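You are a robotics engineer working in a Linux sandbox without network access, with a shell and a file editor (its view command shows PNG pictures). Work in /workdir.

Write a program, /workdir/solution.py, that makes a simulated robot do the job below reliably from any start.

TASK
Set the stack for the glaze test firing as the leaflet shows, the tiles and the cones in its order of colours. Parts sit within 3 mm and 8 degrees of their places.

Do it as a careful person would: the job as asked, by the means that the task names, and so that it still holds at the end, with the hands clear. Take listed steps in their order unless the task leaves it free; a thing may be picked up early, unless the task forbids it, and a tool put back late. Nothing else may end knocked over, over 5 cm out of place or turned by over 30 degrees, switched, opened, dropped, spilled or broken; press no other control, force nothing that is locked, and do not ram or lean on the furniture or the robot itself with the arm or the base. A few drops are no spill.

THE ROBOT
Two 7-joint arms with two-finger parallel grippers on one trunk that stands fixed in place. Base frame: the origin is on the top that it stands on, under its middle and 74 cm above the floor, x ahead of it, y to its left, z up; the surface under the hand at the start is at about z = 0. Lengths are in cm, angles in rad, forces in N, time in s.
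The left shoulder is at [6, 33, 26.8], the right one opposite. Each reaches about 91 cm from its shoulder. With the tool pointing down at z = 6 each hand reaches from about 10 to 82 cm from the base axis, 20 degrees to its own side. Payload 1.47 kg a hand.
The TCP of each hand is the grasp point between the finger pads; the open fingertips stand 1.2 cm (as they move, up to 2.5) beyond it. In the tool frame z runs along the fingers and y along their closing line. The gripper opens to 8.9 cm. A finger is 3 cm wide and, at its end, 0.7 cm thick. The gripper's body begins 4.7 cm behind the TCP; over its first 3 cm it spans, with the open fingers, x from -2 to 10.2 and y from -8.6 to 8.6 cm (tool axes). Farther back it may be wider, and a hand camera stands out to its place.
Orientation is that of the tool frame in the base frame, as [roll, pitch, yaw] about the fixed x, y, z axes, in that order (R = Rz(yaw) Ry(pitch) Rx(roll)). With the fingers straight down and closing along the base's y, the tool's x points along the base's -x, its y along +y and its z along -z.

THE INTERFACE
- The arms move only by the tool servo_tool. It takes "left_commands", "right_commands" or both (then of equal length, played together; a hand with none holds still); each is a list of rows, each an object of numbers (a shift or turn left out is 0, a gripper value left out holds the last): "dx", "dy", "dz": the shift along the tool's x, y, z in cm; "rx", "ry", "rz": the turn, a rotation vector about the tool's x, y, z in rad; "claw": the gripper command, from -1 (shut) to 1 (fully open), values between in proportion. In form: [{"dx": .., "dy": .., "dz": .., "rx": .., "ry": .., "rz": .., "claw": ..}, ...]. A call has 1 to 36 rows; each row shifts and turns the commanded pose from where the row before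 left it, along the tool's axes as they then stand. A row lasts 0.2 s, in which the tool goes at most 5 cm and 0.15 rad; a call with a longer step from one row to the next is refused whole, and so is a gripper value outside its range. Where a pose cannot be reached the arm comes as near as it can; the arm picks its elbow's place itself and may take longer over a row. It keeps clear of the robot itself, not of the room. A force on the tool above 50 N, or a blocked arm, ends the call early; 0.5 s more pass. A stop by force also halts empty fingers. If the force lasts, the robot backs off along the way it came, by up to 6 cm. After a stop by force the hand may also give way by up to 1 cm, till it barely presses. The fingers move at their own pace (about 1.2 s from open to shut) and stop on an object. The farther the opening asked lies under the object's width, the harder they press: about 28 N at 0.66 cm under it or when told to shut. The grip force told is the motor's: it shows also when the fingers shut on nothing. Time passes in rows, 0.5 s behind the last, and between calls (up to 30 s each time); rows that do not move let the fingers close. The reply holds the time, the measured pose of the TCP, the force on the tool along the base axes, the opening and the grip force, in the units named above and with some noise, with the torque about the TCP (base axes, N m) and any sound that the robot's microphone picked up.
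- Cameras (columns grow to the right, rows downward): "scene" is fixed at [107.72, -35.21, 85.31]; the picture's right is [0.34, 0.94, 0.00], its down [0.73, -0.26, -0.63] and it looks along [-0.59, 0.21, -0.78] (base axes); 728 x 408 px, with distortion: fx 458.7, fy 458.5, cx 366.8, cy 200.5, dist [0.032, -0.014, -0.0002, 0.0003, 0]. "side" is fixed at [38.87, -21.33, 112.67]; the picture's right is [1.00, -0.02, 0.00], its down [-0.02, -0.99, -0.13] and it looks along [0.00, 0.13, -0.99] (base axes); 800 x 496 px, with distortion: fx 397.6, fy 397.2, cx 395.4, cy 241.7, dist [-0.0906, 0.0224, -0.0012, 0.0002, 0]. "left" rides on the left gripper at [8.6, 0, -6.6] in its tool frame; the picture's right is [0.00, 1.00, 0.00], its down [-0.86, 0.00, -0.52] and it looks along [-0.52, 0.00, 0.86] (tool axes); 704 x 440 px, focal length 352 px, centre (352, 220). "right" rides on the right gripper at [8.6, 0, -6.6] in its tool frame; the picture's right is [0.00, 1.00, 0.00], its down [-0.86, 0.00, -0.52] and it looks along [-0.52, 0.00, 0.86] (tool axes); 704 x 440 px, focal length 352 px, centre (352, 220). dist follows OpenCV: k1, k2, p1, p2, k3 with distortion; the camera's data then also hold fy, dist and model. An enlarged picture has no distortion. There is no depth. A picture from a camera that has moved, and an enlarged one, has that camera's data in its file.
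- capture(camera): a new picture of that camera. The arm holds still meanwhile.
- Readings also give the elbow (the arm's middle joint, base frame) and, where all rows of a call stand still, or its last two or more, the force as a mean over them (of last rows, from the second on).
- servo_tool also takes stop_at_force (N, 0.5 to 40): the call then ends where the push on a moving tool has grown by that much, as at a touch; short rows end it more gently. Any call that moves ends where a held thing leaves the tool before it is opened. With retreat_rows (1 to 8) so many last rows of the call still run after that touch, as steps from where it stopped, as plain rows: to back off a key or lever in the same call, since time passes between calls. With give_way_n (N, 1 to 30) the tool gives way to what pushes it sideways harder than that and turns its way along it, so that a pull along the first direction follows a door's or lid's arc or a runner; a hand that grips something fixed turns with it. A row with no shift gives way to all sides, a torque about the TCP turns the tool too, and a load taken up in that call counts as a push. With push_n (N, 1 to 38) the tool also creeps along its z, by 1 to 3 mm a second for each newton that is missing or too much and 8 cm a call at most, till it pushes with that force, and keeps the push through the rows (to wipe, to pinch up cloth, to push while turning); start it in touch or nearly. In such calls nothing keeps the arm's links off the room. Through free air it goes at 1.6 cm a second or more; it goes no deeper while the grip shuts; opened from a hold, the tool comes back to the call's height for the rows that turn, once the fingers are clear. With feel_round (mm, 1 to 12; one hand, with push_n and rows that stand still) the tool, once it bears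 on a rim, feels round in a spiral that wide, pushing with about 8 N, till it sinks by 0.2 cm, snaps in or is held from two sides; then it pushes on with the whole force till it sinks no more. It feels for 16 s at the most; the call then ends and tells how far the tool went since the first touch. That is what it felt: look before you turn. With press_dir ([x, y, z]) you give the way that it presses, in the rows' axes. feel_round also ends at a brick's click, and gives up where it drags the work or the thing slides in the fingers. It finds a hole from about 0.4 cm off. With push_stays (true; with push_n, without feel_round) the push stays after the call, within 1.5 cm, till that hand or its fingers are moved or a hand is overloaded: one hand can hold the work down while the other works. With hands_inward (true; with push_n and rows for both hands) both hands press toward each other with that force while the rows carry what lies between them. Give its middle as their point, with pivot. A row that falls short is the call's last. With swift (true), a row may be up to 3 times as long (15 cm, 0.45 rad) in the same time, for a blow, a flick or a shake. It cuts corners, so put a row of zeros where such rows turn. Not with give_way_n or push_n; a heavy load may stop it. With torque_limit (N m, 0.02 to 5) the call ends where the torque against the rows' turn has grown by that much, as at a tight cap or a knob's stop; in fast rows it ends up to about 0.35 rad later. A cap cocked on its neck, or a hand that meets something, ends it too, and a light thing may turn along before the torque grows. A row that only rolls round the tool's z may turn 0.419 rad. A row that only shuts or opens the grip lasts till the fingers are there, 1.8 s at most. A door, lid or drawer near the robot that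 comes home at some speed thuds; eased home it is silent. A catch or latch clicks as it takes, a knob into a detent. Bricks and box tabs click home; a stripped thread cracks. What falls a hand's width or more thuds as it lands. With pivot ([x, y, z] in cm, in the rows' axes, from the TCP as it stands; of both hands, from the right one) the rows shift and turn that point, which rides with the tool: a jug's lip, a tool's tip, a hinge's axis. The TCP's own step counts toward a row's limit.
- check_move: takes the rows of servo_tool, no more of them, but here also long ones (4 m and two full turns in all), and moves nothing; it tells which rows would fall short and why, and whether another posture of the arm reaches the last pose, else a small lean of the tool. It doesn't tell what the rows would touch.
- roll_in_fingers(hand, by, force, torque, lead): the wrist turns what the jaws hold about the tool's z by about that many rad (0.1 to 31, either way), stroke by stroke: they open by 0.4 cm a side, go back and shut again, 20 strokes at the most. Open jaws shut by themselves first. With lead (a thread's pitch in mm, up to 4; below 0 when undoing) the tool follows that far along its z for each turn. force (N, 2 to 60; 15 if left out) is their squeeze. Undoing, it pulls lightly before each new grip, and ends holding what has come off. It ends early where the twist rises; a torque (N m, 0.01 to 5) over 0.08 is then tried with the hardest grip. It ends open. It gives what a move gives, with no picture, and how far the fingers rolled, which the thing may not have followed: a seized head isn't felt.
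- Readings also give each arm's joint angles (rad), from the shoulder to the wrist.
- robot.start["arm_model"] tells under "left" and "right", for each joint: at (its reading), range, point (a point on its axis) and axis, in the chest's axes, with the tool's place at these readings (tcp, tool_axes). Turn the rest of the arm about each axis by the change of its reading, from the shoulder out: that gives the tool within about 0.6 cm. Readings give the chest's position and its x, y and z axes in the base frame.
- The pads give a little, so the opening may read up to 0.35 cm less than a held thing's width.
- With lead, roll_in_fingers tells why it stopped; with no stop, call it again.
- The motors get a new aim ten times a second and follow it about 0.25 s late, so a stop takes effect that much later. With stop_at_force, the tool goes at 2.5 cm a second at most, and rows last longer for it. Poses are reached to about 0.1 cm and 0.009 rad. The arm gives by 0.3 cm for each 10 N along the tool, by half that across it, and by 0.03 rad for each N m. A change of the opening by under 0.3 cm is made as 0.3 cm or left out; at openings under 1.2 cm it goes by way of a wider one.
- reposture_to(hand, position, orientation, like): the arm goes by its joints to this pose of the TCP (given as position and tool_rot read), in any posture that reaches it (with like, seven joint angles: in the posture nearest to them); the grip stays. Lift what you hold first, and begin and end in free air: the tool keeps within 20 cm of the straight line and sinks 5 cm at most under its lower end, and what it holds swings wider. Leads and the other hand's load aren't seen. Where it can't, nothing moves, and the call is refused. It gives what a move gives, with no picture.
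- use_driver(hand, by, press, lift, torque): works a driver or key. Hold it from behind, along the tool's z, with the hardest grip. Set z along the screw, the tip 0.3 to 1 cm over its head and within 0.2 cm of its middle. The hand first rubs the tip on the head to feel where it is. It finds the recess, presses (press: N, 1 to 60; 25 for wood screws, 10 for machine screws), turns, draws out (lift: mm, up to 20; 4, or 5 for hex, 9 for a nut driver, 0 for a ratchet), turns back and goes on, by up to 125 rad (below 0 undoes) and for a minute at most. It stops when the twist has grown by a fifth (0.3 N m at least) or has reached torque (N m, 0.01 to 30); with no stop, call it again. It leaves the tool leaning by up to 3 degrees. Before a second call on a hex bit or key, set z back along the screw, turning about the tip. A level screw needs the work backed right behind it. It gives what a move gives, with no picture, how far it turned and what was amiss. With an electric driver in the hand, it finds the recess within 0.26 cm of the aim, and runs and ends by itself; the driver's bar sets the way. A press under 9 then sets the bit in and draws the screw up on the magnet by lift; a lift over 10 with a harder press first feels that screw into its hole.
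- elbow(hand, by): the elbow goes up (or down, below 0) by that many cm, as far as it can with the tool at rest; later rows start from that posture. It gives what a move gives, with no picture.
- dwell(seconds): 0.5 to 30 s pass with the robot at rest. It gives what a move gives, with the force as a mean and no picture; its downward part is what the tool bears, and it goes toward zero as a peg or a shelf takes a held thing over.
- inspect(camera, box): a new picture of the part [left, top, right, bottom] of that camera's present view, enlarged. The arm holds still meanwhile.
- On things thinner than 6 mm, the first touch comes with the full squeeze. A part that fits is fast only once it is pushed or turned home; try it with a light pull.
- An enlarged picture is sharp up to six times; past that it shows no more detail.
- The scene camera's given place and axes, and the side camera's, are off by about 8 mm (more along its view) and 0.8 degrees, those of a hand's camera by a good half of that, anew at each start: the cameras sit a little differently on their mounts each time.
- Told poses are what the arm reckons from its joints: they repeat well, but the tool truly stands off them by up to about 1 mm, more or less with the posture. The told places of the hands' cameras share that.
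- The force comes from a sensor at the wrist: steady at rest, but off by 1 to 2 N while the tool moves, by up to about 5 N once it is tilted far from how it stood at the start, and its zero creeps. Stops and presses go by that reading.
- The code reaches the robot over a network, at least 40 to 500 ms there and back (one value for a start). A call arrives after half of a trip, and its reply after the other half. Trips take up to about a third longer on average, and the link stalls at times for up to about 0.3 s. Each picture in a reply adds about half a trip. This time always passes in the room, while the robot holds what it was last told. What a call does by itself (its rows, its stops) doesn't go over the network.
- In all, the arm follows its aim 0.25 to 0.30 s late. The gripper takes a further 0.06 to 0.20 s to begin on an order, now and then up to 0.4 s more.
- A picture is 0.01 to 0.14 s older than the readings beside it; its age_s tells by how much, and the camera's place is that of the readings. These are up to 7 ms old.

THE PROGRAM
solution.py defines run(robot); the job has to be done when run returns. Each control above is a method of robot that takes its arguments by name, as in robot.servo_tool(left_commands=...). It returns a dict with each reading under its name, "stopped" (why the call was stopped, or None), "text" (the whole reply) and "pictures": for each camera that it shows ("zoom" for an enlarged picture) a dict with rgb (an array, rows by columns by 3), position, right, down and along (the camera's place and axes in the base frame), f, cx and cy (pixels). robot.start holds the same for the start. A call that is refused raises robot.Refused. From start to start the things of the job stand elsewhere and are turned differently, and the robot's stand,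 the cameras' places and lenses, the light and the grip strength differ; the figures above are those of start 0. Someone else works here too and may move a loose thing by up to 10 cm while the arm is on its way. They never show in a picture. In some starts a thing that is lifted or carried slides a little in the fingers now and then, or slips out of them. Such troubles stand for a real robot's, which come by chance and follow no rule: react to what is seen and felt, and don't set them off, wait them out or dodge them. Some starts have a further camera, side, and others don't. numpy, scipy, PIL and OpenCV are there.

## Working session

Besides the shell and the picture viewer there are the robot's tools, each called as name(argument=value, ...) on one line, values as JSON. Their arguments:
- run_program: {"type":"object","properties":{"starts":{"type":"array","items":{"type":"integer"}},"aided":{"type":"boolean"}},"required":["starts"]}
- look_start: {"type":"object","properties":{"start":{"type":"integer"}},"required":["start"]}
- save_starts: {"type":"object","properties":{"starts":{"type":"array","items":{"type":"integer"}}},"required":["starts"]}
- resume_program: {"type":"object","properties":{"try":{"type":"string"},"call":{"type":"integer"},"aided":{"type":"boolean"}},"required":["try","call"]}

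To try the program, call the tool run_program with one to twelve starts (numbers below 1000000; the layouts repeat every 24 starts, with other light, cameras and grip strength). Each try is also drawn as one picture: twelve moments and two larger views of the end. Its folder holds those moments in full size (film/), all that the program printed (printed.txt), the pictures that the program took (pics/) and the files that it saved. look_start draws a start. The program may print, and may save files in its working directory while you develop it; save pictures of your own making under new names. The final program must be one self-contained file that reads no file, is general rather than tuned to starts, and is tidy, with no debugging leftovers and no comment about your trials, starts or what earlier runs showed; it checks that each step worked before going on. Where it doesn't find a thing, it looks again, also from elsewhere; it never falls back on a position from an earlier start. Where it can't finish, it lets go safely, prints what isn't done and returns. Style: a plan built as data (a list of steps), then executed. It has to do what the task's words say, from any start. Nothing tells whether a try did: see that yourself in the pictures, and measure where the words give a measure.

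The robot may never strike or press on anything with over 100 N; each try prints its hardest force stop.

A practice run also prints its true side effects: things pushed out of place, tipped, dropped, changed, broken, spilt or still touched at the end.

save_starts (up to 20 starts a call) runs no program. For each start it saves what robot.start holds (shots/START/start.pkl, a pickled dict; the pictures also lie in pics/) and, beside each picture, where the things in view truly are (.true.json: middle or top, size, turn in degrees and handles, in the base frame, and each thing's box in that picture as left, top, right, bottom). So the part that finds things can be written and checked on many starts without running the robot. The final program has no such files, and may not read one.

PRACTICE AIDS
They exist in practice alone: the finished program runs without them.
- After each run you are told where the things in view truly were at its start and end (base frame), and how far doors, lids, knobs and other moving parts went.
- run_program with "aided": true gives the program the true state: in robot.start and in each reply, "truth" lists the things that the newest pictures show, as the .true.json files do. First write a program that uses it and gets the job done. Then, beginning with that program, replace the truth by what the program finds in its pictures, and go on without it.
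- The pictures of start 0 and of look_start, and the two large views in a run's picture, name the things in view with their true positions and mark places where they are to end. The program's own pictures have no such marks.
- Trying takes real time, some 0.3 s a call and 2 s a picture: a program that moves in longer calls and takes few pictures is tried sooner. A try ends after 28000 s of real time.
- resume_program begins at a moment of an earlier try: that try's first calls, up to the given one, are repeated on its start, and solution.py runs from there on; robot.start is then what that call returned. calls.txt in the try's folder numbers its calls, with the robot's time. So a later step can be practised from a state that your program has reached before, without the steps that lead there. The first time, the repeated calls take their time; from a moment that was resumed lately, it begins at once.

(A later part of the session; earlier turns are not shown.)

```bash
cd /workdir && cat src/50_space.py src/60_rig.py src/70_bench.py
```

```text
# ------------------------------------------------------------------------ room to move in

TRAVEL_ROOM = 2.0       # kept around the hand and its load on free moves
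TIGHT_ROOM = 0.15       # kept around the fingers beside a part
ARM_ROOM = 1.2          # kept around the arm's links on top of either
BENT_WRIST = 0.3        # the robot finds no way to a wrist that is straighter than this
COLUMN_ROOM = 3.0       # the robot keeps the body of a hand this far from its arm's column
FAR = 5.0               # more room than this does not matter

# The camera mast between the arms, and the space behind the robot's table.
MAST = [Solid(corners) for corners in (
    cylinder(5.1, 0, 4.2, corners=12), cylinder(3.8, 4, 7.2, corners=12),
    box((-11, 7.7), (-3, 3), (6.8, 9.7)),
    np.vstack([ring(2.3, 9, x=-1, corners=8), ring(2.3, 70, x=-15.6, corners=8)]),
    box((-24, 8), (-10, 10), (62, 100)))]
BEHIND = Solid(box((-100, -28), (-100, 100), (-1, 32)))


def wall_solids(wall):
    """The wall and the shelf on it, from the pose of the table's back edge (x into the wall)."""
    return [Solid(box(xs, (-200, 200), zs)).moved(wall)
            for xs, zs in (((1, 100), (-10, 200)), ((-21, 100), (71, 200)))]


def nearest(solids, points, reach):
    """Each point's distance from the solids, up to that reach."""
    distance = np.full(len(points), float(reach))
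    order = np.argsort(points[:, 2])
    x, y, z = points[order].T
    for solid in solids:
        low, high = solid.low - reach, solid.high + reach
        a, b = np.searchsorted(z, (low[2], high[2]))
        near = order[a:b][(x[a:b] > low[0]) & (x[a:b] < high[0])
                          & (y[a:b] > low[1]) & (y[a:b] < high[1])]
        if len(near):
            distance[near] = np.minimum(distance[near], solid.distance(points[near]))
    return distance


class Space:
    """The room that an arm has among solids, above a floor and beside the other arm's spheres.

    load is what the hand holds, as a thing in the tool's axes.
    """

    def __init__(self, arm, solids, spheres, width, load=None, floor=0.0):
        self.arm, self.solids, self.spheres, self.floor, self.load = arm, solids, spheres, floor, load
        self.points, self.extra = hand_skin(round(width, 1))
        self.body, self.fingers = (self.points[(self.extra > 0.3) == body] for body in (True, False))
        self.bulk = HAND_SOLIDS[:3]
        if load:
            more = apply(load.pose, load.kind.skin)
            self.points, self.extra = np.vstack([self.points, more]), np.r_[self.extra, 0 * more[:, 0]]
            self.bulk = self.bulk + load.solids
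        self.peaks = np.vstack([s.corners[::len(s.corners) // 9 + 1] for s in solids])

    def hand_room(self, tools):
        points = apply(tools, self.points)
        room = nearest(self.solids + self.arm.column, points.reshape(-1, 3), TRAVEL_ROOM + 1)
        room = np.minimum(room.reshape(points.shape[:2]), points[..., 2] - self.floor) - self.extra
        pose, peak = np.nonzero(length(self.peaks - tools[:, None, :3, 3]) < 25)
        local = np.einsum("nji,nj->ni", tools[pose, :3, :3], self.peaks[peak] - tools[pose, :3, 3])
        column = self.arm.column[0].distance(apply(tools, self.body)) - COLUMN_ROOM
        shield = self.arm.shield.distance(apply(tools, self.fingers))
        room = np.hstack([room, column, shield - 4 * self.extra[:len(self.fingers)]]).min(1)
        np.minimum.at(room, pose, nearest(self.bulk, local, TRAVEL_ROOM + 1))
        return room

    def arm_room(self, q):
        centres, tools = self.arm.spheres(q)
        links, radii = self.arm.links, self.arm.radii
        outer = centres[:, links < 7]
        room = nearest(self.solids, outer.reshape(-1, 3), FAR + 7).reshape(outer.shape[:2])
        room = np.minimum(room, outer[..., 2] - self.floor * (links[links < 7] > 4))
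        room = (room - radii[links < 7]).min(1)
        column = self.arm.column[0].distance(centres[:, (links > 4) & (links < 7)])
        room = np.minimum(room, column.min(1) - 5)
        if self.load:
            corners = apply(tools @ self.load.pose, self.load.kind.corners[:8])
            centres = np.concatenate([centres, corners], 1)
            links, radii = np.r_[links, [7] * 8], np.r_[radii, [1] * 8]
        for these, (those, sizes) in (
                (links > 0, self.spheres),
                (links > 5, (centres[:, links < 4], radii[links < 4] - 1)),
                (links > 6, (centres[:, links == 4], radii[links == 4] - 1))):
            apart = length(centres[:, these, None] - those[..., None, :, :])
            room = np.minimum(room, (apart - radii[these, None] - sizes).min((1, 2)))
        return room - ARM_ROOM

    def room(self, q):
        room = self.arm_room(q)
        free = room > -2
        if free.any():
            room[free] = np.minimum(room[free], self.hand_room(self.arm.tool(q[free])))
        return room

    def lean(self, tools):
        """How far a shelf in the hand leans; any other load may lean as it likes."""
        if not self.load or self.load.kind is not TOP_SHELF:
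            return np.zeros(len(tools))
        return np.arccos((tools @ self.load.pose)[:, 2, 2].clip(-1, 1))

    def passable(self, starts, ends):
        """Which of these straight moves of the joints are clear and keep to the arm's rules."""
        first, last = self.arm.tool(starts)[:, :3, 3], self.arm.tool(ends)[:, :3, 3]
        rooms = np.c_[self.room(starts), self.room(ends)] - 0.3
        sweep = np.abs(ends - starts) @ (40, 40, 30, 30, 15, 15, 8)
        good = (starts[:, 5] * ends[:, 5] > 0) | (self.load is None)
        for parts in 2 ** np.arange(1, 8):
            index = np.repeat(np.flatnonzero(good & (sweep / parts > 1.5)), parts // 2)
            if not len(index):
                break
            share = np.resize(np.arange(1, parts, 2) / parts, len(index))[:, None]
            q = starts[index] + share * (ends - starts)[index]
            tools, a, b = self.arm.tool(q), first[index], last[index]
            tcp = tools[:, :3, 3]
            along = np.sum((tcp - a) * (b - a), axis=1) / (length(b - a) ** 2 + 1e-6)
            fine = ((length(tcp - a - along.clip(0, 1)[:, None] * (b - a)) < 16)
                    & (tcp[:, 2] > np.minimum(a[:, 2], b[:, 2]) - 3.5) & (self.lean(tools) < 0.2))
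            good[index[~fine]] = False
            needed = (rooms[index] + 0.05 * sweep[index, None] * np.c_[share, 1 - share]).min(1)
            index, q, needed = (a[good[index]] for a in (index, q, needed))
            if len(index):
                good[index[self.room(q) < needed.clip(max=TRAVEL_ROOM)]] = False
        return good

    def raised(self, q, height):
        tools = self.arm.tool(q)
        for share in (0.25, 0.5, 0.75, 1):
            q = self.arm.follow(q, at(z=height * share) @ tools, 1)
        return q

    def waypoints(self, start, goal, spread, random):
        """Free postures scattered round the way between two postures."""
        ends = np.array([start, goal])
        high = [self.raised(ends, height) for height in (6, 12, 22)]
        share = random.uniform(0, 1, (90, 1)).round(1)
        q = high[1][0] + share * (high[1][1] - high[1][0]) + random.normal(0, spread, (90, 7))
        for _ in range(4 if self.load and self.load.kind is TOP_SHELF else 0):
            loads = self.arm.tool(q) @ self.load.pose
            level = frame(spin(2, np.arctan2(loads[:, 1, 0], loads[:, 0, 0])), loads[:, :3, 3])
            q = self.arm.follow(q, level @ inverse(self.load.pose), 2)
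        q = np.vstack([*high, q])
        q = q[(self.arm.room_in_joints(q) > 0.12) & (self.lean(self.arm.tool(q)) < 0.05)
              & (sag(self.arm, q) < max(0, *sag(self.arm, ends)))
              & (np.outer(q[:, 5], np.sign(ends[:, 5])).max(1) > BENT_WRIST)]
        return q[self.room(q) > TRAVEL_ROOM + 0.4] if len(q) else q

    def route(self, start, goal, random, direct=True):
        """Postures that lead from start to goal by clear moves, or None."""
        if direct and self.passable(start[None], goal[None])[0]:
            return [goal]
        if self.load and start[5] * goal[5] < 0:
            return None
        trees = [[(0.0, [start])], [(0.0, [goal])]]
        tried = {(0, 0)}
        for spread in (0.15, 0.3, 0.45, 0.6, 0.8, 0.5, 1.0, 0.7, 1.2):
            samples = self.waypoints(start, goal, spread, random)
            for tree in trees if len(samples) else ():
                costs, tips = np.array([c for c, _ in tree]), np.array([p[-1] for _, p in tree])
                prices = travel_time(samples[:, None], tips)
                parents = (prices + 0.2 * costs).argmin(1)
                for n in np.flatnonzero(self.passable(tips[parents], samples)):
                    cost, path = tree[parents[n]]
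                    tree.append((cost + prices[n, parents[n]], path + [samples[n]]))
            (out, a), (back, b) = ((np.array([c for c, _ in t]), np.array([p[-1] for _, p in t]))
                                   for t in trees)
            joins = travel_time(a[:, None], b)
            ranking = np.argsort(joins * 2 + out[:, None] + back, axis=None)
            pairs = (divmod(int(n), len(b)) for n in ranking)
            pairs = list(itertools.islice((pair for pair in pairs if pair not in tried), 80))
            tried.update(pairs)
            i, j = np.reshape(pairs, (-1, 2)).T.astype(int)
            joined = self.passable(a[i], b[j]) if pairs else np.zeros(0, bool)
            if joined.any():
                best = np.where(joined, joins[i, j] + out[i] + back[j], np.inf).argmin()
                return self.shortened(trees[0][i[best]][1] + trees[1][j[best]][1][::-1], direct)
        return None

    def shortened(self, path, direct):
        """The path without its start and without the postures that can be left out."""
        path, kept, here = np.array(path), [], 0
        while here < len(path) - 1:
            clear = self.passable(np.tile(path[here], (len(path) - here - 1, 1)), path[here + 1:])
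            clear[-1] &= direct or here > 0
            here += 1 + max(np.flatnonzero(clear), default=0)
            kept.append(path[here])
        return kept


def sag(arm, q):
    """How far the upper arm leans past the point at which the robot raises its elbow by itself."""
    elbow, wrist = arm.chain(q)[1][:, 3:5, 2].T
    return np.abs(q[:, 1]) - np.where(wrist > elbow + 12, 0.9, 1.2)


def easy(arm, q):
    """Which postures the robot readily takes and leaves."""
    return (arm.room_in_joints(q) > 0.25) & (sag(arm, q) < 0) & (q[:, 5] > BENT_WRIST)


def travel_time(a, b):
    """About how many seconds a move between postures takes; the wrist is slow to bend over."""
    change = np.abs(a - b)
    return (1.2 * change.any(-1) + 0.8 * change.max(-1) + 0.5 * change @ (1, 1, 0.8, 0.8, 0.5, 0.5, 0.1)
            + 5 * (a[..., 5] * b[..., 5] < 0))


# ----------------------------------------------------------------------- driving the arms

class Rig:
    """The arms and cameras, with their latest readings and what each hand holds."""

    def __init__(self, robot):
        self.robot, self.readings, self.tools = robot, {}, {}
        self.read(robot.start)
        self.mounts = {hand: [] for hand in HANDS}      # the camera in the tool's axes, per picture
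        self.arms = {hand: Arm(robot.start, hand) for hand in HANDS}
        self.cameras = {name: Camera() for name in ("scene", *HANDS)}
        self.aims = {hand: self.tool(hand) for hand in HANDS}
        self.loads = dict.fromkeys(HANDS)       # things with their poses in the tool's axes

    def call(self, control, **arguments):
        try:
            reply = getattr(self.robot, control)(**arguments)
        except self.robot.Refused as refusal:
            raise Trouble(f"the robot refused: {refusal}") from refusal
        self.read(reply)
        return reply

    def read(self, reply):
        self.readings.update(reply)
        for hand in HANDS if "left_position" in reply else ():
            turn = Rotation.from_euler("xyz", reply[f"{hand}_tool_rot"]).as_matrix()
            self.tools[hand] = frame(turn, reply[f"{hand}_position"])

    def tool(self, hand):
        return self.tools[hand]

    def posture(self, hand):
        return self.readings[f"{hand}_joint angles"] * self.arms[hand].sign

    def width(self, hand):
        return float(np.clip(self.readings[f"{hand}_width"], 0, FULL_OPENING))

    def carried(self, hands=HANDS):
        """What these hands hold, in the base frame."""
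        return [Thing(self.loads[hand].kind, self.tool(hand) @ self.loads[hand].pose)
                for hand in hands if self.loads[hand]]

    def screens(self, hand=None, posture=None, loaded=True):
        """The robot as it stands, or with one arm in another posture."""
        solids, centres, radii = MAST + solids_of(self.carried() if loaded else []), [], []
        for name, arm in self.arms.items():
            q = posture if name == hand else self.posture(name)
            tool = arm.tool(q) if name == hand else self.tool(name)
            gripper = finger_solids(round(self.width(name), 1)) + HAND_SOLIDS[:2]
            solids += arm.column + [solid.moved(tool) for solid in gripper]
            centres.append(arm.spheres(q[None])[0][0, arm.links < 7])
            radii.append(arm.radii[arm.links < 7])
        return Screens(solids, np.vstack(centres), np.concatenate(radii))

    def view(self, name, picture=None):
        """A camera's view. A hand's picture also tells just where the tool stood for it."""
        picture = picture or self.call("capture", camera=name)["pictures"][name]
        view = View(picture, self.cameras[name], self.screens(), self.screens(loaded=False))
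        if name in HANDS:
            self.mounts[name].append(inverse(self.tools[name]) @ view.told)
            mount = np.median(self.mounts[name], 0)
            mount = frame(Rotation.from_matrix(mount[:3, :3]).as_matrix(), mount[:3, 3])
            self.tools[name] = view.told @ inverse(mount)
        return view

    def enlarged(self, view, point):
        """A new view from where that one has just been taken, enlarged round a point."""
        name = next(name for name, camera in self.cameras.items() if camera is view.camera)
        size = np.array(view.rgb.shape[1::-1]) // 4
        corner = (view.project(point)[0].ravel() - size / 2).clip(0, 3 * size).astype(int)
        reply = self.call("inspect", camera=name, box=np.r_[corner, corner + size].tolist())
        return self.view(name, reply["pictures"]["zoom"])

    def jaws(self, hand, width):
        """Opens or shuts the jaws to a width; with 0 they grip."""
        self.call("servo_tool", **{f"{hand}_commands": [{"claw": 2 * width / FULL_OPENING - 1}]})

    def on_aim(self, hand):
        distance, angle = gap(self.aims[hand], self.tool(hand))
        return distance < 0.15 and angle < 0.014

    def glide(self, hand, poses, pace, guard=None):
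        """Moves the tool through the poses, pace cm a row. Returns why it stopped, or None.
< truncated lines 292-410 >
...aw(-np.pi, np.pi, count), draw(0, 0.8, count)), places)
        q = arm.postures(tools[space.hand_room(tools) > TRAVEL_ROOM + 0.5], 10)[1]
        q = q[easy(arm, q)]
        q = q[(space.arm_room(q) > 3) & (apart(q) > apart(now[None]) + 2)]
        merit = apart(q).clip(max=26) - 1.5 * travel_time(q, now)
        for posture in q[np.argsort(-merit)][:18:3]:
            route = space.route(now, posture, self.random)
            if route:
                note("  make way", hand, apart(now[None]).round(), apart(posture[None]).round())  #D
                self.travel(hand, route)
                return

    def clear_for(self, hand, path):
        """Has the other arm make way for an arm that will pass through these postures."""
        arm = self.rig.arms[hand]
        q = np.vstack([np.linspace(a, b, 8) for a, b in itertools.pairwise(path)])
        centres, tools = arm.spheres(q)
        points = [centres[:, arm.links > 2].reshape(-1, 3)]
        if self.rig.loads[hand]:
            load = self.rig.loads[hand]
            points.append(apply(tools @ load.pose, load.kind.corners[:8]).reshape(-1, 3))
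        self.make_way(other_hand(hand), np.vstack(points))

    def go(self, leg):
        """Takes a hand along a leg, to the outer end of its station."""
        self.clear_for(leg.hand, [self.rig.posture(leg.hand), *leg.route, leg.station.posture,
                                  leg.station.empty_posture])
        self.travel(leg.hand, leg.route)

    def viewpoints(self, hand, points, needs, distances, yaw, wider):
        """Postures for a look at the points, with how much of their needs each would meet.

        wider (0 to 1) also lets in nearer, farther and flatter looks.
        """
        arm, space, draw = self.rig.arms[hand], self.space_now(hand), self.random.uniform
        count = 70
        yaws = draw(-np.pi, np.pi, count) if yaw is None else yaw + draw(-0.4, 0.4, count)
        axes = pointing(yaws, draw(-0.6, 0.3 + 0.7 * wider, count), draw(-0.3, 0.3, count))
        eyes = frame(axes) @ HAND_CAMERA
        aims = points[self.random.choice(len(points), count, p=needs / needs.sum())]
        middle = np.average(points, 0, needs)
        aims = middle + (aims - middle) * draw(0, 1, (count, 1)) * (np.ptp(points) > 0)
        far = draw(distances[0] - 4 * wider, distances[1] + 12 * wider, (count, 1))
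        eyes[:, :3, 3] = aims - far * (eyes[:, :3, :3] @ (0, -0.15, 1))
        tools = eyes @ inverse(HAND_CAMERA)
        tools = tools[space.hand_room(tools) > TRAVEL_ROOM + 0.5]
        index, q = arm.postures(tools, 16)
        index, q = index[easy(arm, q)], q[easy(arm, q)]
        good = space.arm_room(q) > 3 if len(q) else []
        index, q = index[good], q[good]
        times = travel_time(q, self.rig.posture(hand))
        things = Screens(solids_of(self.things))
        for n in np.unique(index):
            best = np.where(index == n, times, np.inf).argmin()
            view = copy.copy(self.first_views[hand])
            view.told, view.screens = tools[n] @ HAND_CAMERA, self.rig.screens(hand, q[best])
            met = shown(view, points, things) @ needs
            if met:
                yield met / (1 + 0.04 * times[best]), hand, q[best]

    def look_over(self, points, needs, distances, hands=HANDS, yaw=None):
        """Goes to where a hand camera shows the points best; returns its view, or None."""
        options = []
        for wider in (0, 0.5, 1, 1):
            options += [option for hand in hands if not self.rig.loads[hand] and len(options) < 8
                        for option in self.viewpoints(hand, points, needs, distances, yaw, wider)]
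        for _, hand, posture in sorted(options, key=lambda option: -option[0])[:8]:
            route = self.space_now(hand).route(self.rig.posture(hand), posture, self.random)
            if route:
                try:
                    self.travel(hand, route)
                    return self.rig.view(hand)
                except Trouble as trouble:
                    print(f"Choosing another viewpoint: {trouble}.")
        return None

    def look_at(self, things, distances, hands=HANDS, yaw=None):
        points = np.vstack([apply(thing.pose, thing.kind.corners) + (0, 0, 0.3) for thing in things])
        points = points[::len(points) // 200 + 1]
        return self.look_over(points, np.ones(len(points)), distances, hands, yaw)

    def measure_table(self):
        """Balances the cameras and measures the table from all views so far."""
        for camera in self.rig.cameras.values():
            camera.balance([view for view in self.views if view.camera is camera])
        views = [view for view in self.views if view.camera.table is not None]
        self.table = measure_table(views) or self.table
        return self.table

    def hand_views(self):
        return [view for view in self.views if view.camera is not self.rig.cameras["scene"]
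                and view.camera.table is not None]

    def find_wall(self):
        """Finds the wall in the first pictures; if need be the wrists turn to look around."""
        for hand in HANDS:
            tool = self.rig.tool(hand)
            if tool[2, 3] < self.floor + 5:
                self.rig.glide(hand, [at(z=self.floor + 5 - tool[2, 3]) @ tool], 3)
        turns = {hand: -1.5 * np.sign(self.rig.posture(hand)[6]) for hand in HANDS}
        for hand in HANDS * 3:
            if self.measure_table():
                return
            self.rig.swing(hand, self.rig.posture(hand) + np.eye(7)[6] * turns[hand])
            self.views.append(self.rig.view(hand))
        raise Trouble("the table's back edge is not seen")

    def cover(self, views, times, distances, most, area=None):
        """Adds views until an area, or all of the table within reach, is seen so many times."""
        left = np.inf
        for _ in range(most):
            points = (self.table.area(3) if area is None else area).reshape(-1, 3) + (0, 0, 2)
            reach = np.min([length(points - arm.shoulder) for arm in self.rig.arms.values()], 0)
            weights = (reach < 105) / (1 + (length(points - (40, 0, 0)) / 60) ** 6)
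            things = Screens(solids_of(self.of_kind(LEAFLET)))
            count = sum((shown(view, points, things) for view in views), np.zeros(len(points)))
            needs = weights * (count < times) * 0.4 ** count / weights.sum()
            note("cover", len(views), round(needs.sum(), 3))  #D
            if needs.sum() < 0.04 or 0.2 > needs.sum() > left - 0.015:
                break
            left = needs.sum()
            view = self.look_over(points, needs, distances)
            if view:
                views.append(view)
                self.views.append(view)
            if not self.things:
                self.measure_table()
        return views

    def add(self, kind):
        """Finds as many things of a kind as are still missing. Returns whether all are there."""
        missing = kind.count - len(self.of_kind(kind))
        stand, turns = kind.stands, None
        if kind is LEAFLET:
            stand, turns = at(yaw=yaw_of(self.table.edge) - np.pi / 2), [-0.14, 0, 0.14]
        if missing:
            area = self.table.area(0.5 if kind.radius < 10 else 1.5)
            found = find(kind, [stand], self.hand_views(), self.things, area, missing, turns)
            note("add", kind.name, [(*t.pose[:3, 3].round(2), round(np.degrees(yaw_of(t.pose)), 1), round(t.score, 2)) for t in found])  #D
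            self.things += found
        return len(self.of_kind(kind)) == kind.count

    def add_all(self, kinds):
        """Finds the things, with further views from elsewhere for as long as some are missing."""
        for _ in range(4):
            missing = [kind.name for kind in kinds if not self.add(kind)]
            if not missing:
                return
            self.cover([], 1, (30, 45), 6)
        raise Trouble(f"not found: {', '.join(missing)}")

    def sought(self, thing, views, reach):
        """The thing as the views show it within reach of where it was, standing or lying; or None."""
        area = self.table.area(0.5, thing.middle, reach)
        bases = [base for base in self.things if base.kind in (BOTTOM_SHELF, TOP_SHELF, RACK)
                 and length((base.middle - thing.middle)[:2]) < reach + base.kind.radius]
        matches = find(thing.kind, [at(*-thing.middle[:2]) @ thing.pose] * bool(thing.place)
                       + resting_poses(thing.kind), views, self.things, area, 3)
        for base in bases:
            stands = at(z=base.pose[2, 3] + base.kind.height) @ np.array(resting_poses(thing.kind))
            matches += [match for match in find(thing.kind, stands, views, self.things, area)
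                        if base.solids[0].distance(np.array([(*match.middle[:2], base.middle[2])])) < 0]
        results = []
        for match in matches:
            leaning = Thing(thing.kind, match.pose)
            free = freedom((1, 1, 1, 0.3, 0.3, 0.3), frame(position=thing.kind.middle))
            share = fit_one(leaning, views, self.things, free, (0.8, 0.6, 0.4, 0.3, 0.15, 0.15)).share
            results += [(share - 0.12, leaning), (settle(match, views, self.things).share, match)]
        note("  sought", [(*t.middle.round(1), t.pose[2, 2].round(1), round(s, 2)) for s, t in results])  #D
        share, found = max(results, key=lambda result: result[0], default=(0, None))
        return found if share > 0.45 else None

    def relocate(self, thing):
        """Looks for a thing that is not where it was, first round that place and then farther."""
        moved = [thing, *self.riders(thing)]
        self.things, self.floor, views = self.others(*moved), PART_HEIGHT, []
        try:
            for reach in (13, 13, 30, np.inf):
                area = self.table.area(2, thing.middle, reach)
                self.cover(views, 3 + len(views) * (reach < 20), (26, 38), 4, area)
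                found = views and self.sought(thing, views, reach)
                if found:
                    break
            else:
                raise Trouble(f"the {thing.kind.name} is not found again")
        finally:
            self.things, self.floor = self.things + moved, 0.0
        pose = aligned(thing.kind, found.pose, thing.pose)
        note("relocated", thing.kind.name, (pose - thing.pose)[:3, 3].round(1), pose[2, 2].round(1), off(found))  #D
        if not np.allclose(pose[2], thing.pose[2], atol=0.3):
            thing.place = None
        self.shift(thing, pose @ inverse(thing.pose))

    def calibrate(self):
        """Learns how each hand camera sits on its mount, from all round the marked shelf."""
        shelf, close = self.of_kind(BOTTOM_SHELF)[0], []
        for hand in HANDS:
            self.make_way(other_hand(hand), shelf.middle + grid(12, 1) + (0, 0, 35))
            for yaw in np.arange(4) * np.pi / 2:
                view = self.look_at([shelf], (22, 32), [hand], yaw)
                close += [view] if view else []
        self.views += close
        views = self.hand_views()
        freedoms = {self.rig.cameras[hand]: freedom(MOUNT_SPREAD) for hand in HANDS}
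        freedoms[shelf] = on_table(shelf, 3, 0.3)
        fit([shelf], views, self.things, freedoms, (1.5, 1.2, 0.8, 0.5))
        freedoms.update({view: freedom(ARM_SPREAD) for view in views})
        support = fit([shelf], views, self.things, freedoms, (0.4, 0.3, 0.15, 0.15))[shelf]
        note("calibrated", len(close), support, [(c.pose[:3, 3].round(2), rotation_vector(c.pose[:3, :3]).round(4)) for c in self.rig.cameras.values()], shelf.pose[:2, 3], np.degrees(yaw_of(shelf.pose)))  #D
        if support.share < 0.4:
            raise Trouble("the marked shelf is not seen clearly")

    def add_furniture(self):
        """Adds what the parts sit on, and the empty stand for the cones."""
        tiles = [self.of_kind(kind)[0].pose for kind in TILES.values()]
        rack = Thing(RACK, at(*np.median(tiles, 0)[:2, 3], yaw=yaw_of(tiles[0])))
        settle(rack, self.hand_views(), self.things)
        rest = Thing(SHELF_REST, self.of_kind(TOP_SHELF)[0].pose @ inverse(TOP_SHELF.stands))
        self.things += [rack, rest]
        self.add(CONE_STAND)

    def read_order(self, kinds, places):
        """The order of colours in which the leaflet draws some parts at these places."""
        leaflet = self.of_kind(LEAFLET)[0]
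        sheet = leaflet.pose @ SHEET_AXES
        points, views = apply(sheet, np.c_[places, (0, 0, 0)]), self.hand_views()
        for _ in range(6):
            order = drawn_order(kinds, points, sheet, views)
            if order:
                return order
            view = self.look_over(points - 0.4 * sheet[:3, 2], np.ones(3), (24, 42),
                                  yaw=yaw_of(leaflet.pose) + np.pi / 2)
            views = [self.rig.enlarged(view, points[1])] if view else []
        raise Trouble("the leaflet is not legible")

    def survey(self):
        """Finds the wall, the leaflet and all parts, and calibrates the hand cameras."""
        self.find_wall()
        self.cover(self.hand_views(), 2, (42, 60), 9)
        self.add_all([LEAFLET, BOTTOM_SHELF])
        self.floor = PART_HEIGHT
        self.calibrate()
        settle(self.of_kind(LEAFLET)[0], self.hand_views(), self.things)
        self.add_all(LOOSE_KINDS)
        self.add_furniture()
        self.floor = 0.0


def drawn_order(kinds, points, sheet, views):
    """The order of the kinds whose colours best match the points on a sheet, if it is plain."""
    hues = {colour: np.mean(COLOURS[colour][1], 0)[:2] for colour in kinds}
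    mean = np.mean(list(hues.values()), 0)
    around = grid(0.08, 1) @ sheet[:3, :3].T
    scores = dict.fromkeys(itertools.permutations(kinds), 0.0)
    for view in views:
        rays = points - view.eye[:3, 3]
        sharpness = (rays @ sheet[:3, 2] / length(rays) ** 2).min() * view.focal[0]
        if sharpness > 6 and view.sees((points[:, None] + 8 * around).reshape(-1, 3)).all():
            rgb = pick(view.rgb, view.project(points[:, None] + around)[0]).mean(1)
            seen = tones(rgb / view.camera.table * 100)[:, :2]
            seen -= seen.mean(0)
            for order in scores:
                wanted = np.array([hues[colour] - mean for colour in order])
                scores[order] = max(scores[order], np.sum(seen * wanted)
                                    / (np.linalg.norm(wanted) * (np.linalg.norm(seen) + 0.02)))
    note("order", {"".join(c[0] for c in o): round(s, 2) for o, s in scores.items()})  #D
    second, best = sorted(scores, key=scores.get)[-2:]
    plain = scores[best] > max(0.8, scores[second] + 0.1)
    return [kinds[colour] for colour in best] if plain else None


def shown(view, points, things):
    """Which points a view shows from near and steeply enough."""
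    eye = view.eye[:3, 3]
    far = length(points - eye)
    return view.sees(points, things) & (far < 75) & (eye[2] > 2 + 0.55 * far)
```

```bash
cd /workdir && sed -n 72,117p src/60_rig.py && sed -n 1,90p src/70_bench.py
```

```text
        return self.view(name, reply["pictures"]["zoom"])

    def jaws(self, hand, width):
        """Opens or shuts the jaws to a width; with 0 they grip."""
        self.call("servo_tool", **{f"{hand}_commands": [{"claw": 2 * width / FULL_OPENING - 1}]})

    def on_aim(self, hand):
        distance, angle = gap(self.aims[hand], self.tool(hand))
        return distance < 0.15 and angle < 0.014

    def glide(self, hand, poses, pace, guard=None):
        """Moves the tool through the poses, pace cm a row. Returns why it stopped, or None.

        The rows go on from the last aim, unless the tool stands well off it.
        """
        rows, here = [], self.aims[hand] if self.on_aim(hand) else self.tool(hand)
        for pose in poses:
            distance, angle = gap(here, pose)
            count = max(1, int(np.ceil(max(distance / pace, angle / min(0.12, 0.06 * pace)))))
            path = [between(here, pose, n / count) for n in range(count + 1)]
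            for a, b in itertools.pairwise(path):
                step = inverse(a) @ b
                values = (*step[:3, 3], *rotation_vector(step[:3, :3]))
                rows.append(dict(zip(("dx", "dy", "dz", "rx", "ry", "rz"), map(float, values))))
            here = pose
        options, self.aims[hand] = {"stop_at_force": guard} if guard else {}, here
        for n in range(0, len(rows), 36):
            reply = self.call("servo_tool", **{f"{hand}_commands": rows[n:n + 36]}, **options)
            if reply["stopped"]:
                return reply["stopped"]
        return None

    def slew(self, hand, posture):
        """Leads the tool along the way of a swing, for when the robot refuses that."""
        postures = np.linspace(self.posture(hand), posture, 12)[1:]
        return self.glide(hand, self.arms[hand].tool(postures), 2.5)

    def swing(self, hand, posture):
        """Moves the arm by its joints. Returns why it stopped, or None."""
        arm = self.arms[hand]
        tool = self.aims[hand] = arm.tool(posture)
        return self.call("reposture_to", hand=hand, position=tool[:3, 3].tolist(),
                         orientation=Rotation.from_matrix(tool[:3, :3]).as_euler("xyz").tolist(),
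                         like=(posture * arm.sign).tolist())["stopped"]


# ------------------------------------------------------------------- what is on the table

LEAFLET_HEIGHT, PART_HEIGHT = 27.0, 7.0
LOOSE_KINDS = [TOP_SHELF, SETTER, PLAQUE, CUP, *TILES.values(), PROP, EXTENSION, *CONES.values()]
MOUNT_SPREAD = (0.45, 0.45, 0.45, 0.008, 0.008, 0.008)
ARM_SPREAD = (0.07, 0.07, 0.07, 0.002, 0.002, 0.002)


class Bench:
    """What is known of the table and its things, and the arms' moves among them."""

    def __init__(self, rig):
        self.rig, self.table, self.things = rig, None, []
        self.floor = LEAFLET_HEIGHT         # the hands stay above all that is not found yet
        self.shunned = []                   # hands and tool poses with which there was trouble
        self.random = np.random.default_rng(0)
        self.first_views = {name: rig.view(name, rig.robot.start["pictures"][name])
                            for name in rig.cameras}
        self.views = list(self.first_views.values())

    def of_kind(self, kind):
        return [thing for thing in self.things if thing.kind is kind]

    def others(self, *things):
        return [thing for thing in self.things if thing not in things]

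    def riders(self, thing):
        """All that has been set on a thing, and on that in turn."""
        direct = [other for other in self.things if other.place and other.place.base is thing]
        return direct + [rider for other in direct for rider in self.riders(other)]

    def shift(self, thing, change):
        """Notes a change in the pose of a thing and of all that stands on it."""
        for moved in (thing, *self.riders(thing)):
            moved.pose = change @ moved.pose

    def space(self, hand, width, load, things, alone=False):
        """An arm's space among these things; if it is alone, the other arm will make way."""
        other = self.rig.arms[other_hand(hand)]
        solids = [*MAST, BEHIND, *other.column, *solids_of(things)]
        solids += wall_solids(self.table.edge) if self.table else []
        spheres = other.spheres(self.rig.posture(other_hand(hand))[None])[0][0], other.radii + 1.5
        if alone:
            spheres = other.shoulder[None], np.array([16.0])
        return Space(self.rig.arms[hand], solids, spheres, width, load, self.floor)

    def space_now(self, hand):
        things = self.things + self.rig.carried([other_hand(hand)])
        return self.space(hand, self.rig.width(hand), self.rig.loads[hand], things)

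    def travel(self, hand, route):
        """Takes an arm to the last posture of a route, by other clear moves where these are not."""
        direct = True
        for attempt in range(5):
            space, path = self.space_now(hand), np.array([self.rig.posture(hand), *route])
            if attempt or not space.passable(path[:-1], path[1:]).all():
                route = space.route(path[0], path[-1], self.random, direct)
            if route is None:
                raise Trouble(f"no clear way for the {hand} arm")
            for n, posture in enumerate(route):
                if n and not space.passable(self.rig.posture(hand)[None], posture[None])[0]:
                    break
                try:
                    stopped = (self.rig.swing if attempt < 3 else self.rig.slew)(hand, posture)
                except Trouble:
                    direct = False
                    break
                if stopped:
                    raise Trouble(f"the {hand} arm was stopped: {stopped}")
            else:
                return
        raise Trouble(f"the {hand} arm does not get there")

    def make_way(self, hand, points):
        """Moves an arm well clear of the points, unless it is so already."""
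        arm, draw, count = self.rig.arms[hand], self.random.uniform, 500
        now, space, points = self.rig.posture(hand), self.space_now(hand), cKDTree(points)

        def apart(q):
            return points.query(arm.spheres(q)[0][:, arm.links > 2])[0].min(1)

        if apart(now[None]) > 20:
            return
        places = arm.shoulder + np.c_[draw(-30, 70, count), draw(-40, 40, count), draw(-5, 40, count)]
        tools = frame(pointing(draw(-np.pi, np.pi, count), draw(0, 0.8, count)), places)
        q = arm.postures(tools[space.hand_room(tools) > TRAVEL_ROOM + 0.5], 10)[1]
        q = q[easy(arm, q)]
        q = q[(space.arm_room(q) > 3) & (apart(q) > apart(now[None]) + 2)]
        merit = apart(q).clip(max=26) - 1.5 * travel_time(q, now)
        for posture in q[np.argsort(-merit)][:18:3]:
```

```bash
cd /workdir && cat src/80_handler.py
```

```text
# ------------------------------------------------------------- picking up and setting down

TOUCH = 4.0             # N; a guarded move ends at this force
HOVER = 1.0             # the last look is taken this far above where a part first touches
EMPTY_JAWS = 0.3        # jaws that stand closer than this hold nothing
SMALL_TURNS = [-0.15, 0, 0.15]
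SLIDES = (0, 0.6, 1.2, 2.0, 2.8, 3.6)       # a load is sought this much lower in the fingers
# Where a part that sits on a rim is tried next: along the camera's view, and across it.
HOPS = [(0, 0), (0.2, 0), (-0.2, 0), (0.1, 0.2), (-0.1, -0.2), (0.4, 0), (-0.4, 0),
        (-0.1, 0.2), (0.1, -0.2), (0.6, 0), (-0.6, 0)]


class Place(namedtuple("Place", "base offset")):
    """Where a part is to stand: in the axes of the thing under it, or else on the table."""

    @property
    def pose(self):
        return self.base.pose @ self.offset if self.base else self.offset


class Lost(Trouble):
    """A thing is not where it was thought to be."""

    def __init__(self, thing, message):
        super().__init__(f"the {thing.kind.name} {message}")
        self.thing = thing


class Gauge:
    """Measures things from close by: on the table, in the stack and in the fingers."""

    def __init__(self, bench):
        self.bench, self.rig = bench, bench.rig
        self.looks = {}     # how the thing in each hand last showed to that hand's camera

    def track(self, thing, views):
        """Measures a loose thing again; if it fits badly, also looks round about.

        If its edges show badly but its colours tell that it is still there, its pose is kept.
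        """
        others = self.bench.others(thing)
        turns = [0] if stands_round(thing) or thing.kind.turns == 3 else SMALL_TURNS
        score, found = search(thing.kind, thing.pose, views, others, 1.5, turns)
        unmoved = Thing(thing.kind, thing.pose)
        support, found = max(((settle(trial, views, others), trial) for trial in (found, unmoved)),
                             key=lambda result: result[0].share)
        note("  track", thing.kind.name, round(score, 2), round(support.share, 2), support.count, (found.pose - thing.pose)[:2, 3].round(2), off(found))  #D
        if support.share < 0.6 or gap(found.pose, thing.pose)[0] > 0.8:
            area = self.bench.table.area(0.5, thing.middle, 13)
            stand = at(*-thing.middle[:2]) @ thing.pose
            for rival in find(thing.kind, [stand], views, others, area):
                better = settle(rival, views, others)
                note("  rival", round(better.share, 2), better.count, (rival.pose - thing.pose)[:2, 3].round(2), off(rival))  #D
                if better.share > support.share + 0.05:
                    score, found, support = 1, rival, better
        if score > 0.2 and support.share > 0.4:
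            thing.pose = aligned(thing.kind, found.pose, thing.pose)
        elif score < 0.4 or gap(found.pose, thing.pose)[0] > 0.8:
            raise Lost(thing, "is not where it was")

    def refit(self, thing, views):
        """The support for a thing that is known to a few millimetres, and the change in its pose."""
        results, others = [], self.bench.others(thing)
        for shift in (0, -0.25, 0.25) if thing.kind in (SETTER, PLAQUE) else (0,):
            trial = Thing(thing.kind, thing.pose @ at(shift))
            support = fit_one(trial, views, others, on_table(trial, 0.2, 0.05), (0.4, 0.2, 0.15))
            results.append((support.share - 0.04 * abs(shift), support, trial.pose))
        _, support, pose = max(results, key=lambda result: result[0])
        note("  refit", thing.kind.name, round(support.share, 2), support.count, (pose - thing.pose)[:2, 3].round(2), off(Thing(thing.kind, pose)))  #D
        return support, pose @ inverse(thing.pose) if support.share > 0.3 else np.eye(4)

    def anchor(self, thing, views):
        """Moves the whole stack to where these views show the shelf that a thing is on.

        That takes up the error of the arm's reckoning, so that it cancels between two things.
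        """
        while thing.kind not in (BOTTOM_SHELF, TOP_SHELF):
            thing = thing.place.base
        support, change = self.refit(thing, views)
        self.bench.shift(self.bench.of_kind(BOTTOM_SHELF)[0], change)
        return support

    def measure(self, thing, views):
        """Measures a thing after all that is under it, down to its shelf. Returns its support.

        A prop with its extension is measured as one, by the extension, which shows better.
        """
        if thing.kind in (BOTTOM_SHELF, TOP_SHELF):
            return self.anchor(thing, views)
        foot = thing.place.base if thing.kind is EXTENSION and thing.place else thing
        head = [foot, *self.bench.riders(foot)][-1] if foot.kind is PROP else foot
        if foot.place:
            self.measure(foot.place.base, views)
        support, change = self.refit(head, views)
        self.bench.shift(foot, change)
        foot.pose = at(*(head.pose - foot.pose)[:2, 3]) @ foot.pose
        return support

    def look_round(self, things, sides):
        """Measures things against each other in views from so many sides. Returns their supports."""
        yaws = yaw_of(things[0].pose) + np.pi / 4 + np.arange(sides) * 2 * np.pi / sides
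        views = list(filter(None, (self.bench.look_at(things, (24, 36), yaw=yaw) for yaw in yaws)))
        for view in views:
            view.screens = view.bare
        if things[0].kind is BOTTOM_SHELF:
            self.anchor(things[0], views)
        rest = {rider: inverse(rider.place.base.pose) @ rider.pose
                for rider in self.bench.riders(things[0]) if rider not in things}
        freedoms = {view: freedom(ARM_SPREAD) for view in views}
        for thing in things:
            sagging = freedom((0.6, 0.6, 0.4, 0.04, 0.04, 0.06))
            freedoms[thing] = on_table(thing, 0.2, 0.05) if thing in self.bench.things else sagging
            if thing.kind is TOP_SHELF and not self.bench.riders(thing):
                self.find_shelf(thing, views, freedoms[thing])
        supports = fit(things, views, self.bench.things, freedoms, (0.4, 0.3, 0.15, 0.15))
        for rider, offset in rest.items():
            rider.pose = rider.place.base.pose @ offset
        note("  round", len(views), [(t.kind.name[:3], round(s.share, 2), s.count) for t, s in supports.items()], off(things[0]), off(things[-1]))  #D
        return supports

    def find_shelf(self, shelf, views, spread):
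        """Fits the top shelf, both from where it should be and from where its colours gather."""
        others = self.bench.others(shelf)

        def share(trial):
            return fit_one(trial, views, others, spread, (1.2, 0.8, 0.5, 0.3, 0.15)).share

        found = search(TOP_SHELF, shelf.pose, views, others, max(SLIDES), SMALL_TURNS)[1]
        shelf.pose = max(Thing(TOP_SHELF, shelf.pose), found, key=share).pose

    def watch(self, hand, bases):
        """Measures the shelf that a hand holds, and any base for it, with the other hand's camera."""
        for sides in (2 + len(bases), 4):
            (held,) = self.rig.carried([hand])
            if self.look_round([*bases, held], sides)[held].share > 0.6:
                self.rig.loads[hand].pose = inverse(self.rig.tool(hand)) @ held.pose
                return

    def open_view(self, hand):
        """A view in which what the hands hold hides nothing."""
        view = self.rig.view(hand)
        view.screens = view.bare
        return view

    def memorise(self, hand, view, along):
        """Notes how a load shows to its hand's camera. It may be off that far along the jaws."""
        load, (seen,) = self.rig.loads[hand], self.rig.carried([hand])
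        level = inverse(load.pose) @ self.plumb(hand)
        spreads = freedom((along, 0.15, 0.02, 0.01, 0, 0.02), level)
        fit_one(seen, [view], self.bench.things, spreads, (0.3, 0.15, 0.15))
        d = inverse(self.rig.tool(hand)) @ seen.pose @ inverse(load.pose)  #D
        note("  memorise", d[:3, 3].round(2), rotation_vector(d[:3, :3]).round(3), off(seen))  #D
        load.pose = inverse(self.rig.tool(hand)) @ seen.pose
        self.looks[hand] = as_seen(seen, view, self.bench.things)

    def plumb(self, hand):
        """The tool's axes, turned about the jaws' line until z points down."""
        tool = self.rig.tool(hand)
        return frame(spin(1, -np.arctan2(tool[2, 0], -tool[2, 2])))

    def look(self, hand, afresh=False):
        """Takes a view with a hand's camera, and measures in it how far the load has slid."""
        view, load, (held,) = self.open_view(hand), self.rig.loads[hand], self.rig.carried([hand])
        tool, plumb = self.rig.tool(hand), self.plumb(hand)
        sliding = freedom((0.1, 0.05, 0.8, 0.01, 0.02, 0.02), inverse(load.pose) @ plumb)
        trials = [(0, 0 * sliding, (0.15,))]
        trials += [(drop, sliding, (0.8, 0.5, 0.3, 0.15, 0.15)) for drop in SLIDES]
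        results = []
        for drop, spread, reaches in trials:
            seen = Thing(self.looks[hand], tool @ plumb @ at(z=drop) @ inverse(plumb) @ load.pose)
            share, count = fit_one(seen, [view], self.bench.things, spread, reaches)
            prior = -0.02 * drop if spread.any() else 0.015 + 1.5 / (count + 5)
            results.append((share + prior, seen.pose))
        held.pose = max(results, key=lambda result: result[0])[1]
        d = inverse(tool) @ held.pose @ inverse(load.pose)  #D
        note("  in hand", [round(r[0], 2) for r in results], d[:3, 3].round(2), rotation_vector(d[:3, :3]).round(3), off(held))  #D
        load.pose = inverse(tool) @ held.pose
        if afresh:
            self.memorise(hand, view, 0.08)
        view.screens = self.rig.screens()
        return view


class Handler:
    """Picks parts up and sets them down, guided by the hand cameras."""

    def __init__(self, bench):
        self.bench, self.rig, self.gauge = bench, bench.rig, Gauge(bench)

    def reach(self, hand, poses, pace=1.5, guard=None):
        """Moves the tool through the poses, and checks that it gets there."""
        for _ in range(3):
            stopped = self.rig.glide(hand, poses, pace, guard)
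            if stopped:
                raise Trouble(f"the {hand} hand was stopped: {stopped}")
            if self.rig.on_aim(hand):
                return
            poses = poses[-1:]
        distance, angle = gap(self.rig.tool(hand), poses[-1])
        if distance > 0.4 or angle > 0.05:
            raise Trouble(f"the {hand} hand falls short")

    def withdraw(self, hand):
        """Takes a hand that is among the things back to where it has room."""
        space, tool = self.bench.space_now(hand), self.rig.tool(hand)
        if space.hand_room(tool[None])[0] < TRAVEL_ROOM - 0.5:
            ways = np.array([[at(z=up * n) @ tool @ at(z=-back * n) for n in range(1, 7)]
                             for up, back in ((1.3, 0), (0, 1.3), (0.9, 0.9))])
            self.rig.glide(hand, max(ways, key=lambda way: space.hand_room(way).sum()), 1.0)

    def check_hold(self, hand):
        """Makes sure that a load is still there; after a stop, the jaws first get time to shut."""
        load = self.rig.loads[hand]
        if self.rig.readings.get("stopped"):
            self.rig.jaws(hand, 0)
        if self.rig.width(hand) < EMPTY_JAWS:
            self.let_go(hand, FULL_OPENING / 2)
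            raise Lost(load, "has slipped out of the fingers")

    def grasp(self, thing, leg):
        """Goes to a thing and grips it.

        Returns how far it stood off the planned station, or None if that has to be planned anew.
        """
        hand, station, planned = leg.hand, leg.station, thing.pose
        self.rig.jaws(hand, station.opening)
        self.bench.go(leg)
        stages = (station.empty[-2:0:-1], 1.5, None), (station.empty[:1], 0.3, TOUCH + 2)
        for poses, pace, guard in stages:
            if not thing.place:
                self.gauge.track(thing, [self.rig.view(hand)])
            elif thing.kind is not TOP_SHELF:
                self.gauge.anchor(thing, [self.rig.view(hand)])
            shift = thing.pose @ inverse(planned)
            distance, angle = gap(thing.pose, planned)
            room = self.bench.space_now(hand).hand_room(shift @ station.empty).min()
            if distance > 1.5 or angle > 0.2 or room < -0.05:
                note("  replan", distance, angle, room)  #D
                self.reach(hand, [station.empty[-1]])
                return None
            self.reach(hand, shift @ poses, pace, guard)
        miss = (inverse(self.rig.tool(hand)) @ shift @ station.empty[0])[:3, 3]
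        self.rig.jaws(hand, 0)
        note("  gripped", self.rig.width(hand), self.rig.readings[hand + "_finger_force"], miss.round(2), self.rig.readings[hand + "_contact_force"])  #D
        if not -0.45 < self.rig.width(hand) - station.grip.width < (4 if station.grip.wedge else 0.3):
            self.rig.jaws(hand, station.opening)
            self.reach(hand, shift @ station.empty[1:])
            raise Lost(thing, "is not gripped as planned")
        self.bench.things.remove(thing)
        thing.pose, thing.place = at(miss[0], 0, miss[2]) @ inverse(station.grip.tool), None
        self.rig.loads[hand] = thing
        if thing.kind is not TOP_SHELF:
            self.gauge.memorise(hand, self.gauge.open_view(hand), 0.2 if station.grip.askew else 0.02)
        return shift

    def pick(self, thing, leg):
        """Goes to a thing, grips it and lifts it, unless that has to be planned anew."""
        shift = self.grasp(thing, leg)
        if shift is not None:
            self.reach(leg.hand, shift @ leg.station.loaded[1:], 0.8)
            self.check_hold(leg.hand)

    def nudge(self, thing, leg, place):
        """Grips a thing that stands nearly at its place and shifts it there, with what stands on it."""
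        riders = {rider: inverse(thing.pose) @ rider.pose for rider in self.bench.riders(thing)}
        if self.grasp(thing, leg) is None:
            return
        tool = self.rig.tool(leg.hand)
        pose = tool @ thing.pose
        wanted = at(*place.pose[:2, 3], pose[2, 3], yaw_of(aligned(thing.kind, place.pose, pose)))
        goal = wanted @ inverse(at(*pose[:3, 3], yaw_of(pose))) @ tool
        if thing.kind is TOP_SHELF:
            self.rig.glide(leg.hand, at(z=2 * HOVER) @ [tool, goal], 0.2)
        self.rig.glide(leg.hand, [at(z=0.05) @ goal], 0.1, 2 * TOUCH)
        self.release(leg, place)
        for rider, offset in riders.items():
            rider.pose = thing.pose @ offset

    def hover(self, leg, place, target):
        """Brings a load to just above its place; target() gives the tool's pose there."""
        hand, station, views = leg.hand, leg.station, []
        for n in range(4):
            if self.rig.loads[hand].kind is not TOP_SHELF:
                views.append(self.gauge.look(hand, afresh=not n))
                if place.base and doubtful(self.gauge.measure(place.base, views)):
                    raise Lost(place.base, "is not where it was")
            elif not n:
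                self.gauge.watch(hand, [place.base])
                self.bench.clear_for(hand, [station.posture, station.empty_posture])
                space = self.bench.space(hand, station.opening, None, self.bench.things)
                if space.hand_room(target(0) @ inverse(station.empty[0]) @ station.empty).min() < -0.05:
                    raise Trouble("the shelf has shifted in the fingers")
            miss = ((target() - self.rig.tool(hand)) @ self.rig.loads[hand].pose)[:2, 3]
            note("  hover", n, miss.round(2))  #D
            if n and length(miss) < 0.15:
                return
            way = [] if n else list(target(0) @ inverse(station.loaded[0]) @ station.loaded[-2:0:-1])
            stopped = self.rig.glide(hand, way + [at(z=HOVER) @ target()], 1.0, 2 * TOUCH)
            self.check_hold(hand)
            if stopped:
                self.reach(hand, [at(z=HOVER) @ self.rig.tool(hand)])

    def put(self, leg, place):
        """Carries the load along a leg, sets it down at a place and lets go."""
        hand, load = leg.hand, self.rig.loads[leg.hand]
        planned, sink = leg.station.loaded[0] @ load.pose, SINKS.get(load.kind, 0) * bool(place.base)

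        def target(height=sink):
            return at(z=height) @ aligned(load.kind, place.pose, planned) @ inverse(load.pose)

        self.bench.go(leg)
        self.check_hold(hand)
        self.hover(leg, place, target)
        across = at(yaw=np.arctan2(-target(0)[0, 1], target(0)[1, 1]))
        for hop in HOPS if sink else HOPS[:1]:
            aside = at(*across[:2, :2] @ hop)
            self.rig.glide(hand, aside @ [target(sink + 0.4), target(-0.35)], 0.12, TOUCH)
            high = (self.rig.tool(hand) @ load.pose - place.pose)[2, 3]
            note("  down", hop, round(high, 2), bool(self.rig.readings["stopped"]), self.rig.readings[hand + "_contact_force"])  #D
            self.check_hold(hand)
            if high < 0.5 or not place.base:
                break
            self.reach(hand, [aside @ target(max(sink, high) + 0.4)], 0.3)
        else:
            raise Trouble(f"the {load.kind.name} does not go down")
        if sink and place.base.kind is not PROP:
            self.drag_back(hand, place)
        self.release(leg, place)

    def drag_back(self, hand, place):
        """Draws a light base that has given way back to its own place, by the part set into it."""
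        for _ in range(3):
            self.gauge.measure(place.base, [self.rig.view(hand)])
            miss = (place.base.place.pose @ place.offset - place.pose)[:2, 3]
            note("  drag", miss.round(2))  #D
            goal = at(*miss) @ self.rig.tool(hand)
            if length(miss) < 0.11 or self.rig.glide(hand, [goal], 0.1, 2 * TOUCH):
                return
            self.bench.shift(place.base, at(*miss / 2))

    def release(self, leg, place):
        """Lets go of a load that stands at the height of its place, and takes the hand away."""
        hand, station = leg.hand, leg.station
        load = self.rig.loads[hand]
        self.let_go(hand, station.opening)
        pose, rest = aligned(load.kind, load.pose, place.pose), frame(place.pose[:3, :3])
        load.pose = at(*pose[:2, 3], place.pose[2, 3], yaw_of(pose @ inverse(rest))) @ rest
        load.place = place if place.base else None
        self.reach(hand, self.rig.tool(hand) @ inverse(station.empty[0]) @ station.empty[1:], 1.0)

    def let_go(self, hand, opening):
        load = self.rig.loads[hand]
        load.pose = self.rig.tool(hand) @ load.pose
        self.rig.loads[hand] = None
        self.bench.things.append(load)
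        self.rig.jaws(hand, opening)

    def lower(self, hand):
        """Lowers a load just where it is, until something bears it, and lets go."""
        tool = self.rig.tool(hand)
        self.rig.glide(hand, [at(z=-tool[2, 3]) @ tool], 0.4, TOUCH)
        self.let_go(hand, min(self.rig.width(hand) + PLAY, FULL_OPENING))

    def hand_over(self, leg, station):
        """Brings the shelf to where the other hand takes it at its station."""
        giver, taker = leg.hand, other_hand(leg.hand)
        shelf = self.rig.loads[giver]
        self.bench.go(leg)
        self.reach(giver, leg.station.loaded[-2::-1])
        self.check_hold(giver)
        self.gauge.watch(giver, [])
        planned = station.loaded[0] @ inverse(station.grip.tool)
        pose = aligned(TOP_SHELF, self.rig.tool(giver) @ shelf.pose, planned)
        shift = pose @ inverse(planned)
        self.rig.jaws(taker, station.opening + 1)
        self.bench.travel(taker, [station.empty_posture])
        self.reach(taker, shift @ station.empty[-2:0:-1])
        self.reach(taker, [shift @ station.empty[0]], 0.4, TOUCH + 2)
        self.rig.jaws(taker, 0)
        note("  both", self.rig.width(taker), self.rig.readings[taker + "_contact_force"])  #D
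        if abs(self.rig.width(taker) - station.grip.width) > 0.4:
            self.rig.jaws(taker, station.opening + 1)
            self.reach(taker, shift @ station.empty[1:])
            raise Trouble("the other hand did not get hold of the shelf")
        shelf.pose = inverse(self.rig.tool(taker)) @ pose
        self.rig.loads[giver], self.rig.loads[taker] = None, shelf
        self.rig.jaws(giver, station.opening + 1)
        self.reach(giver, self.rig.tool(giver) @ inverse(leg.station.empty[0]) @ leg.station.empty[1:])


def doubtful(support):
    """Whether enough of a thing's edges are in view to tell that they are not where they should be."""
    return support.count > 30 and support.share < 0.3
```

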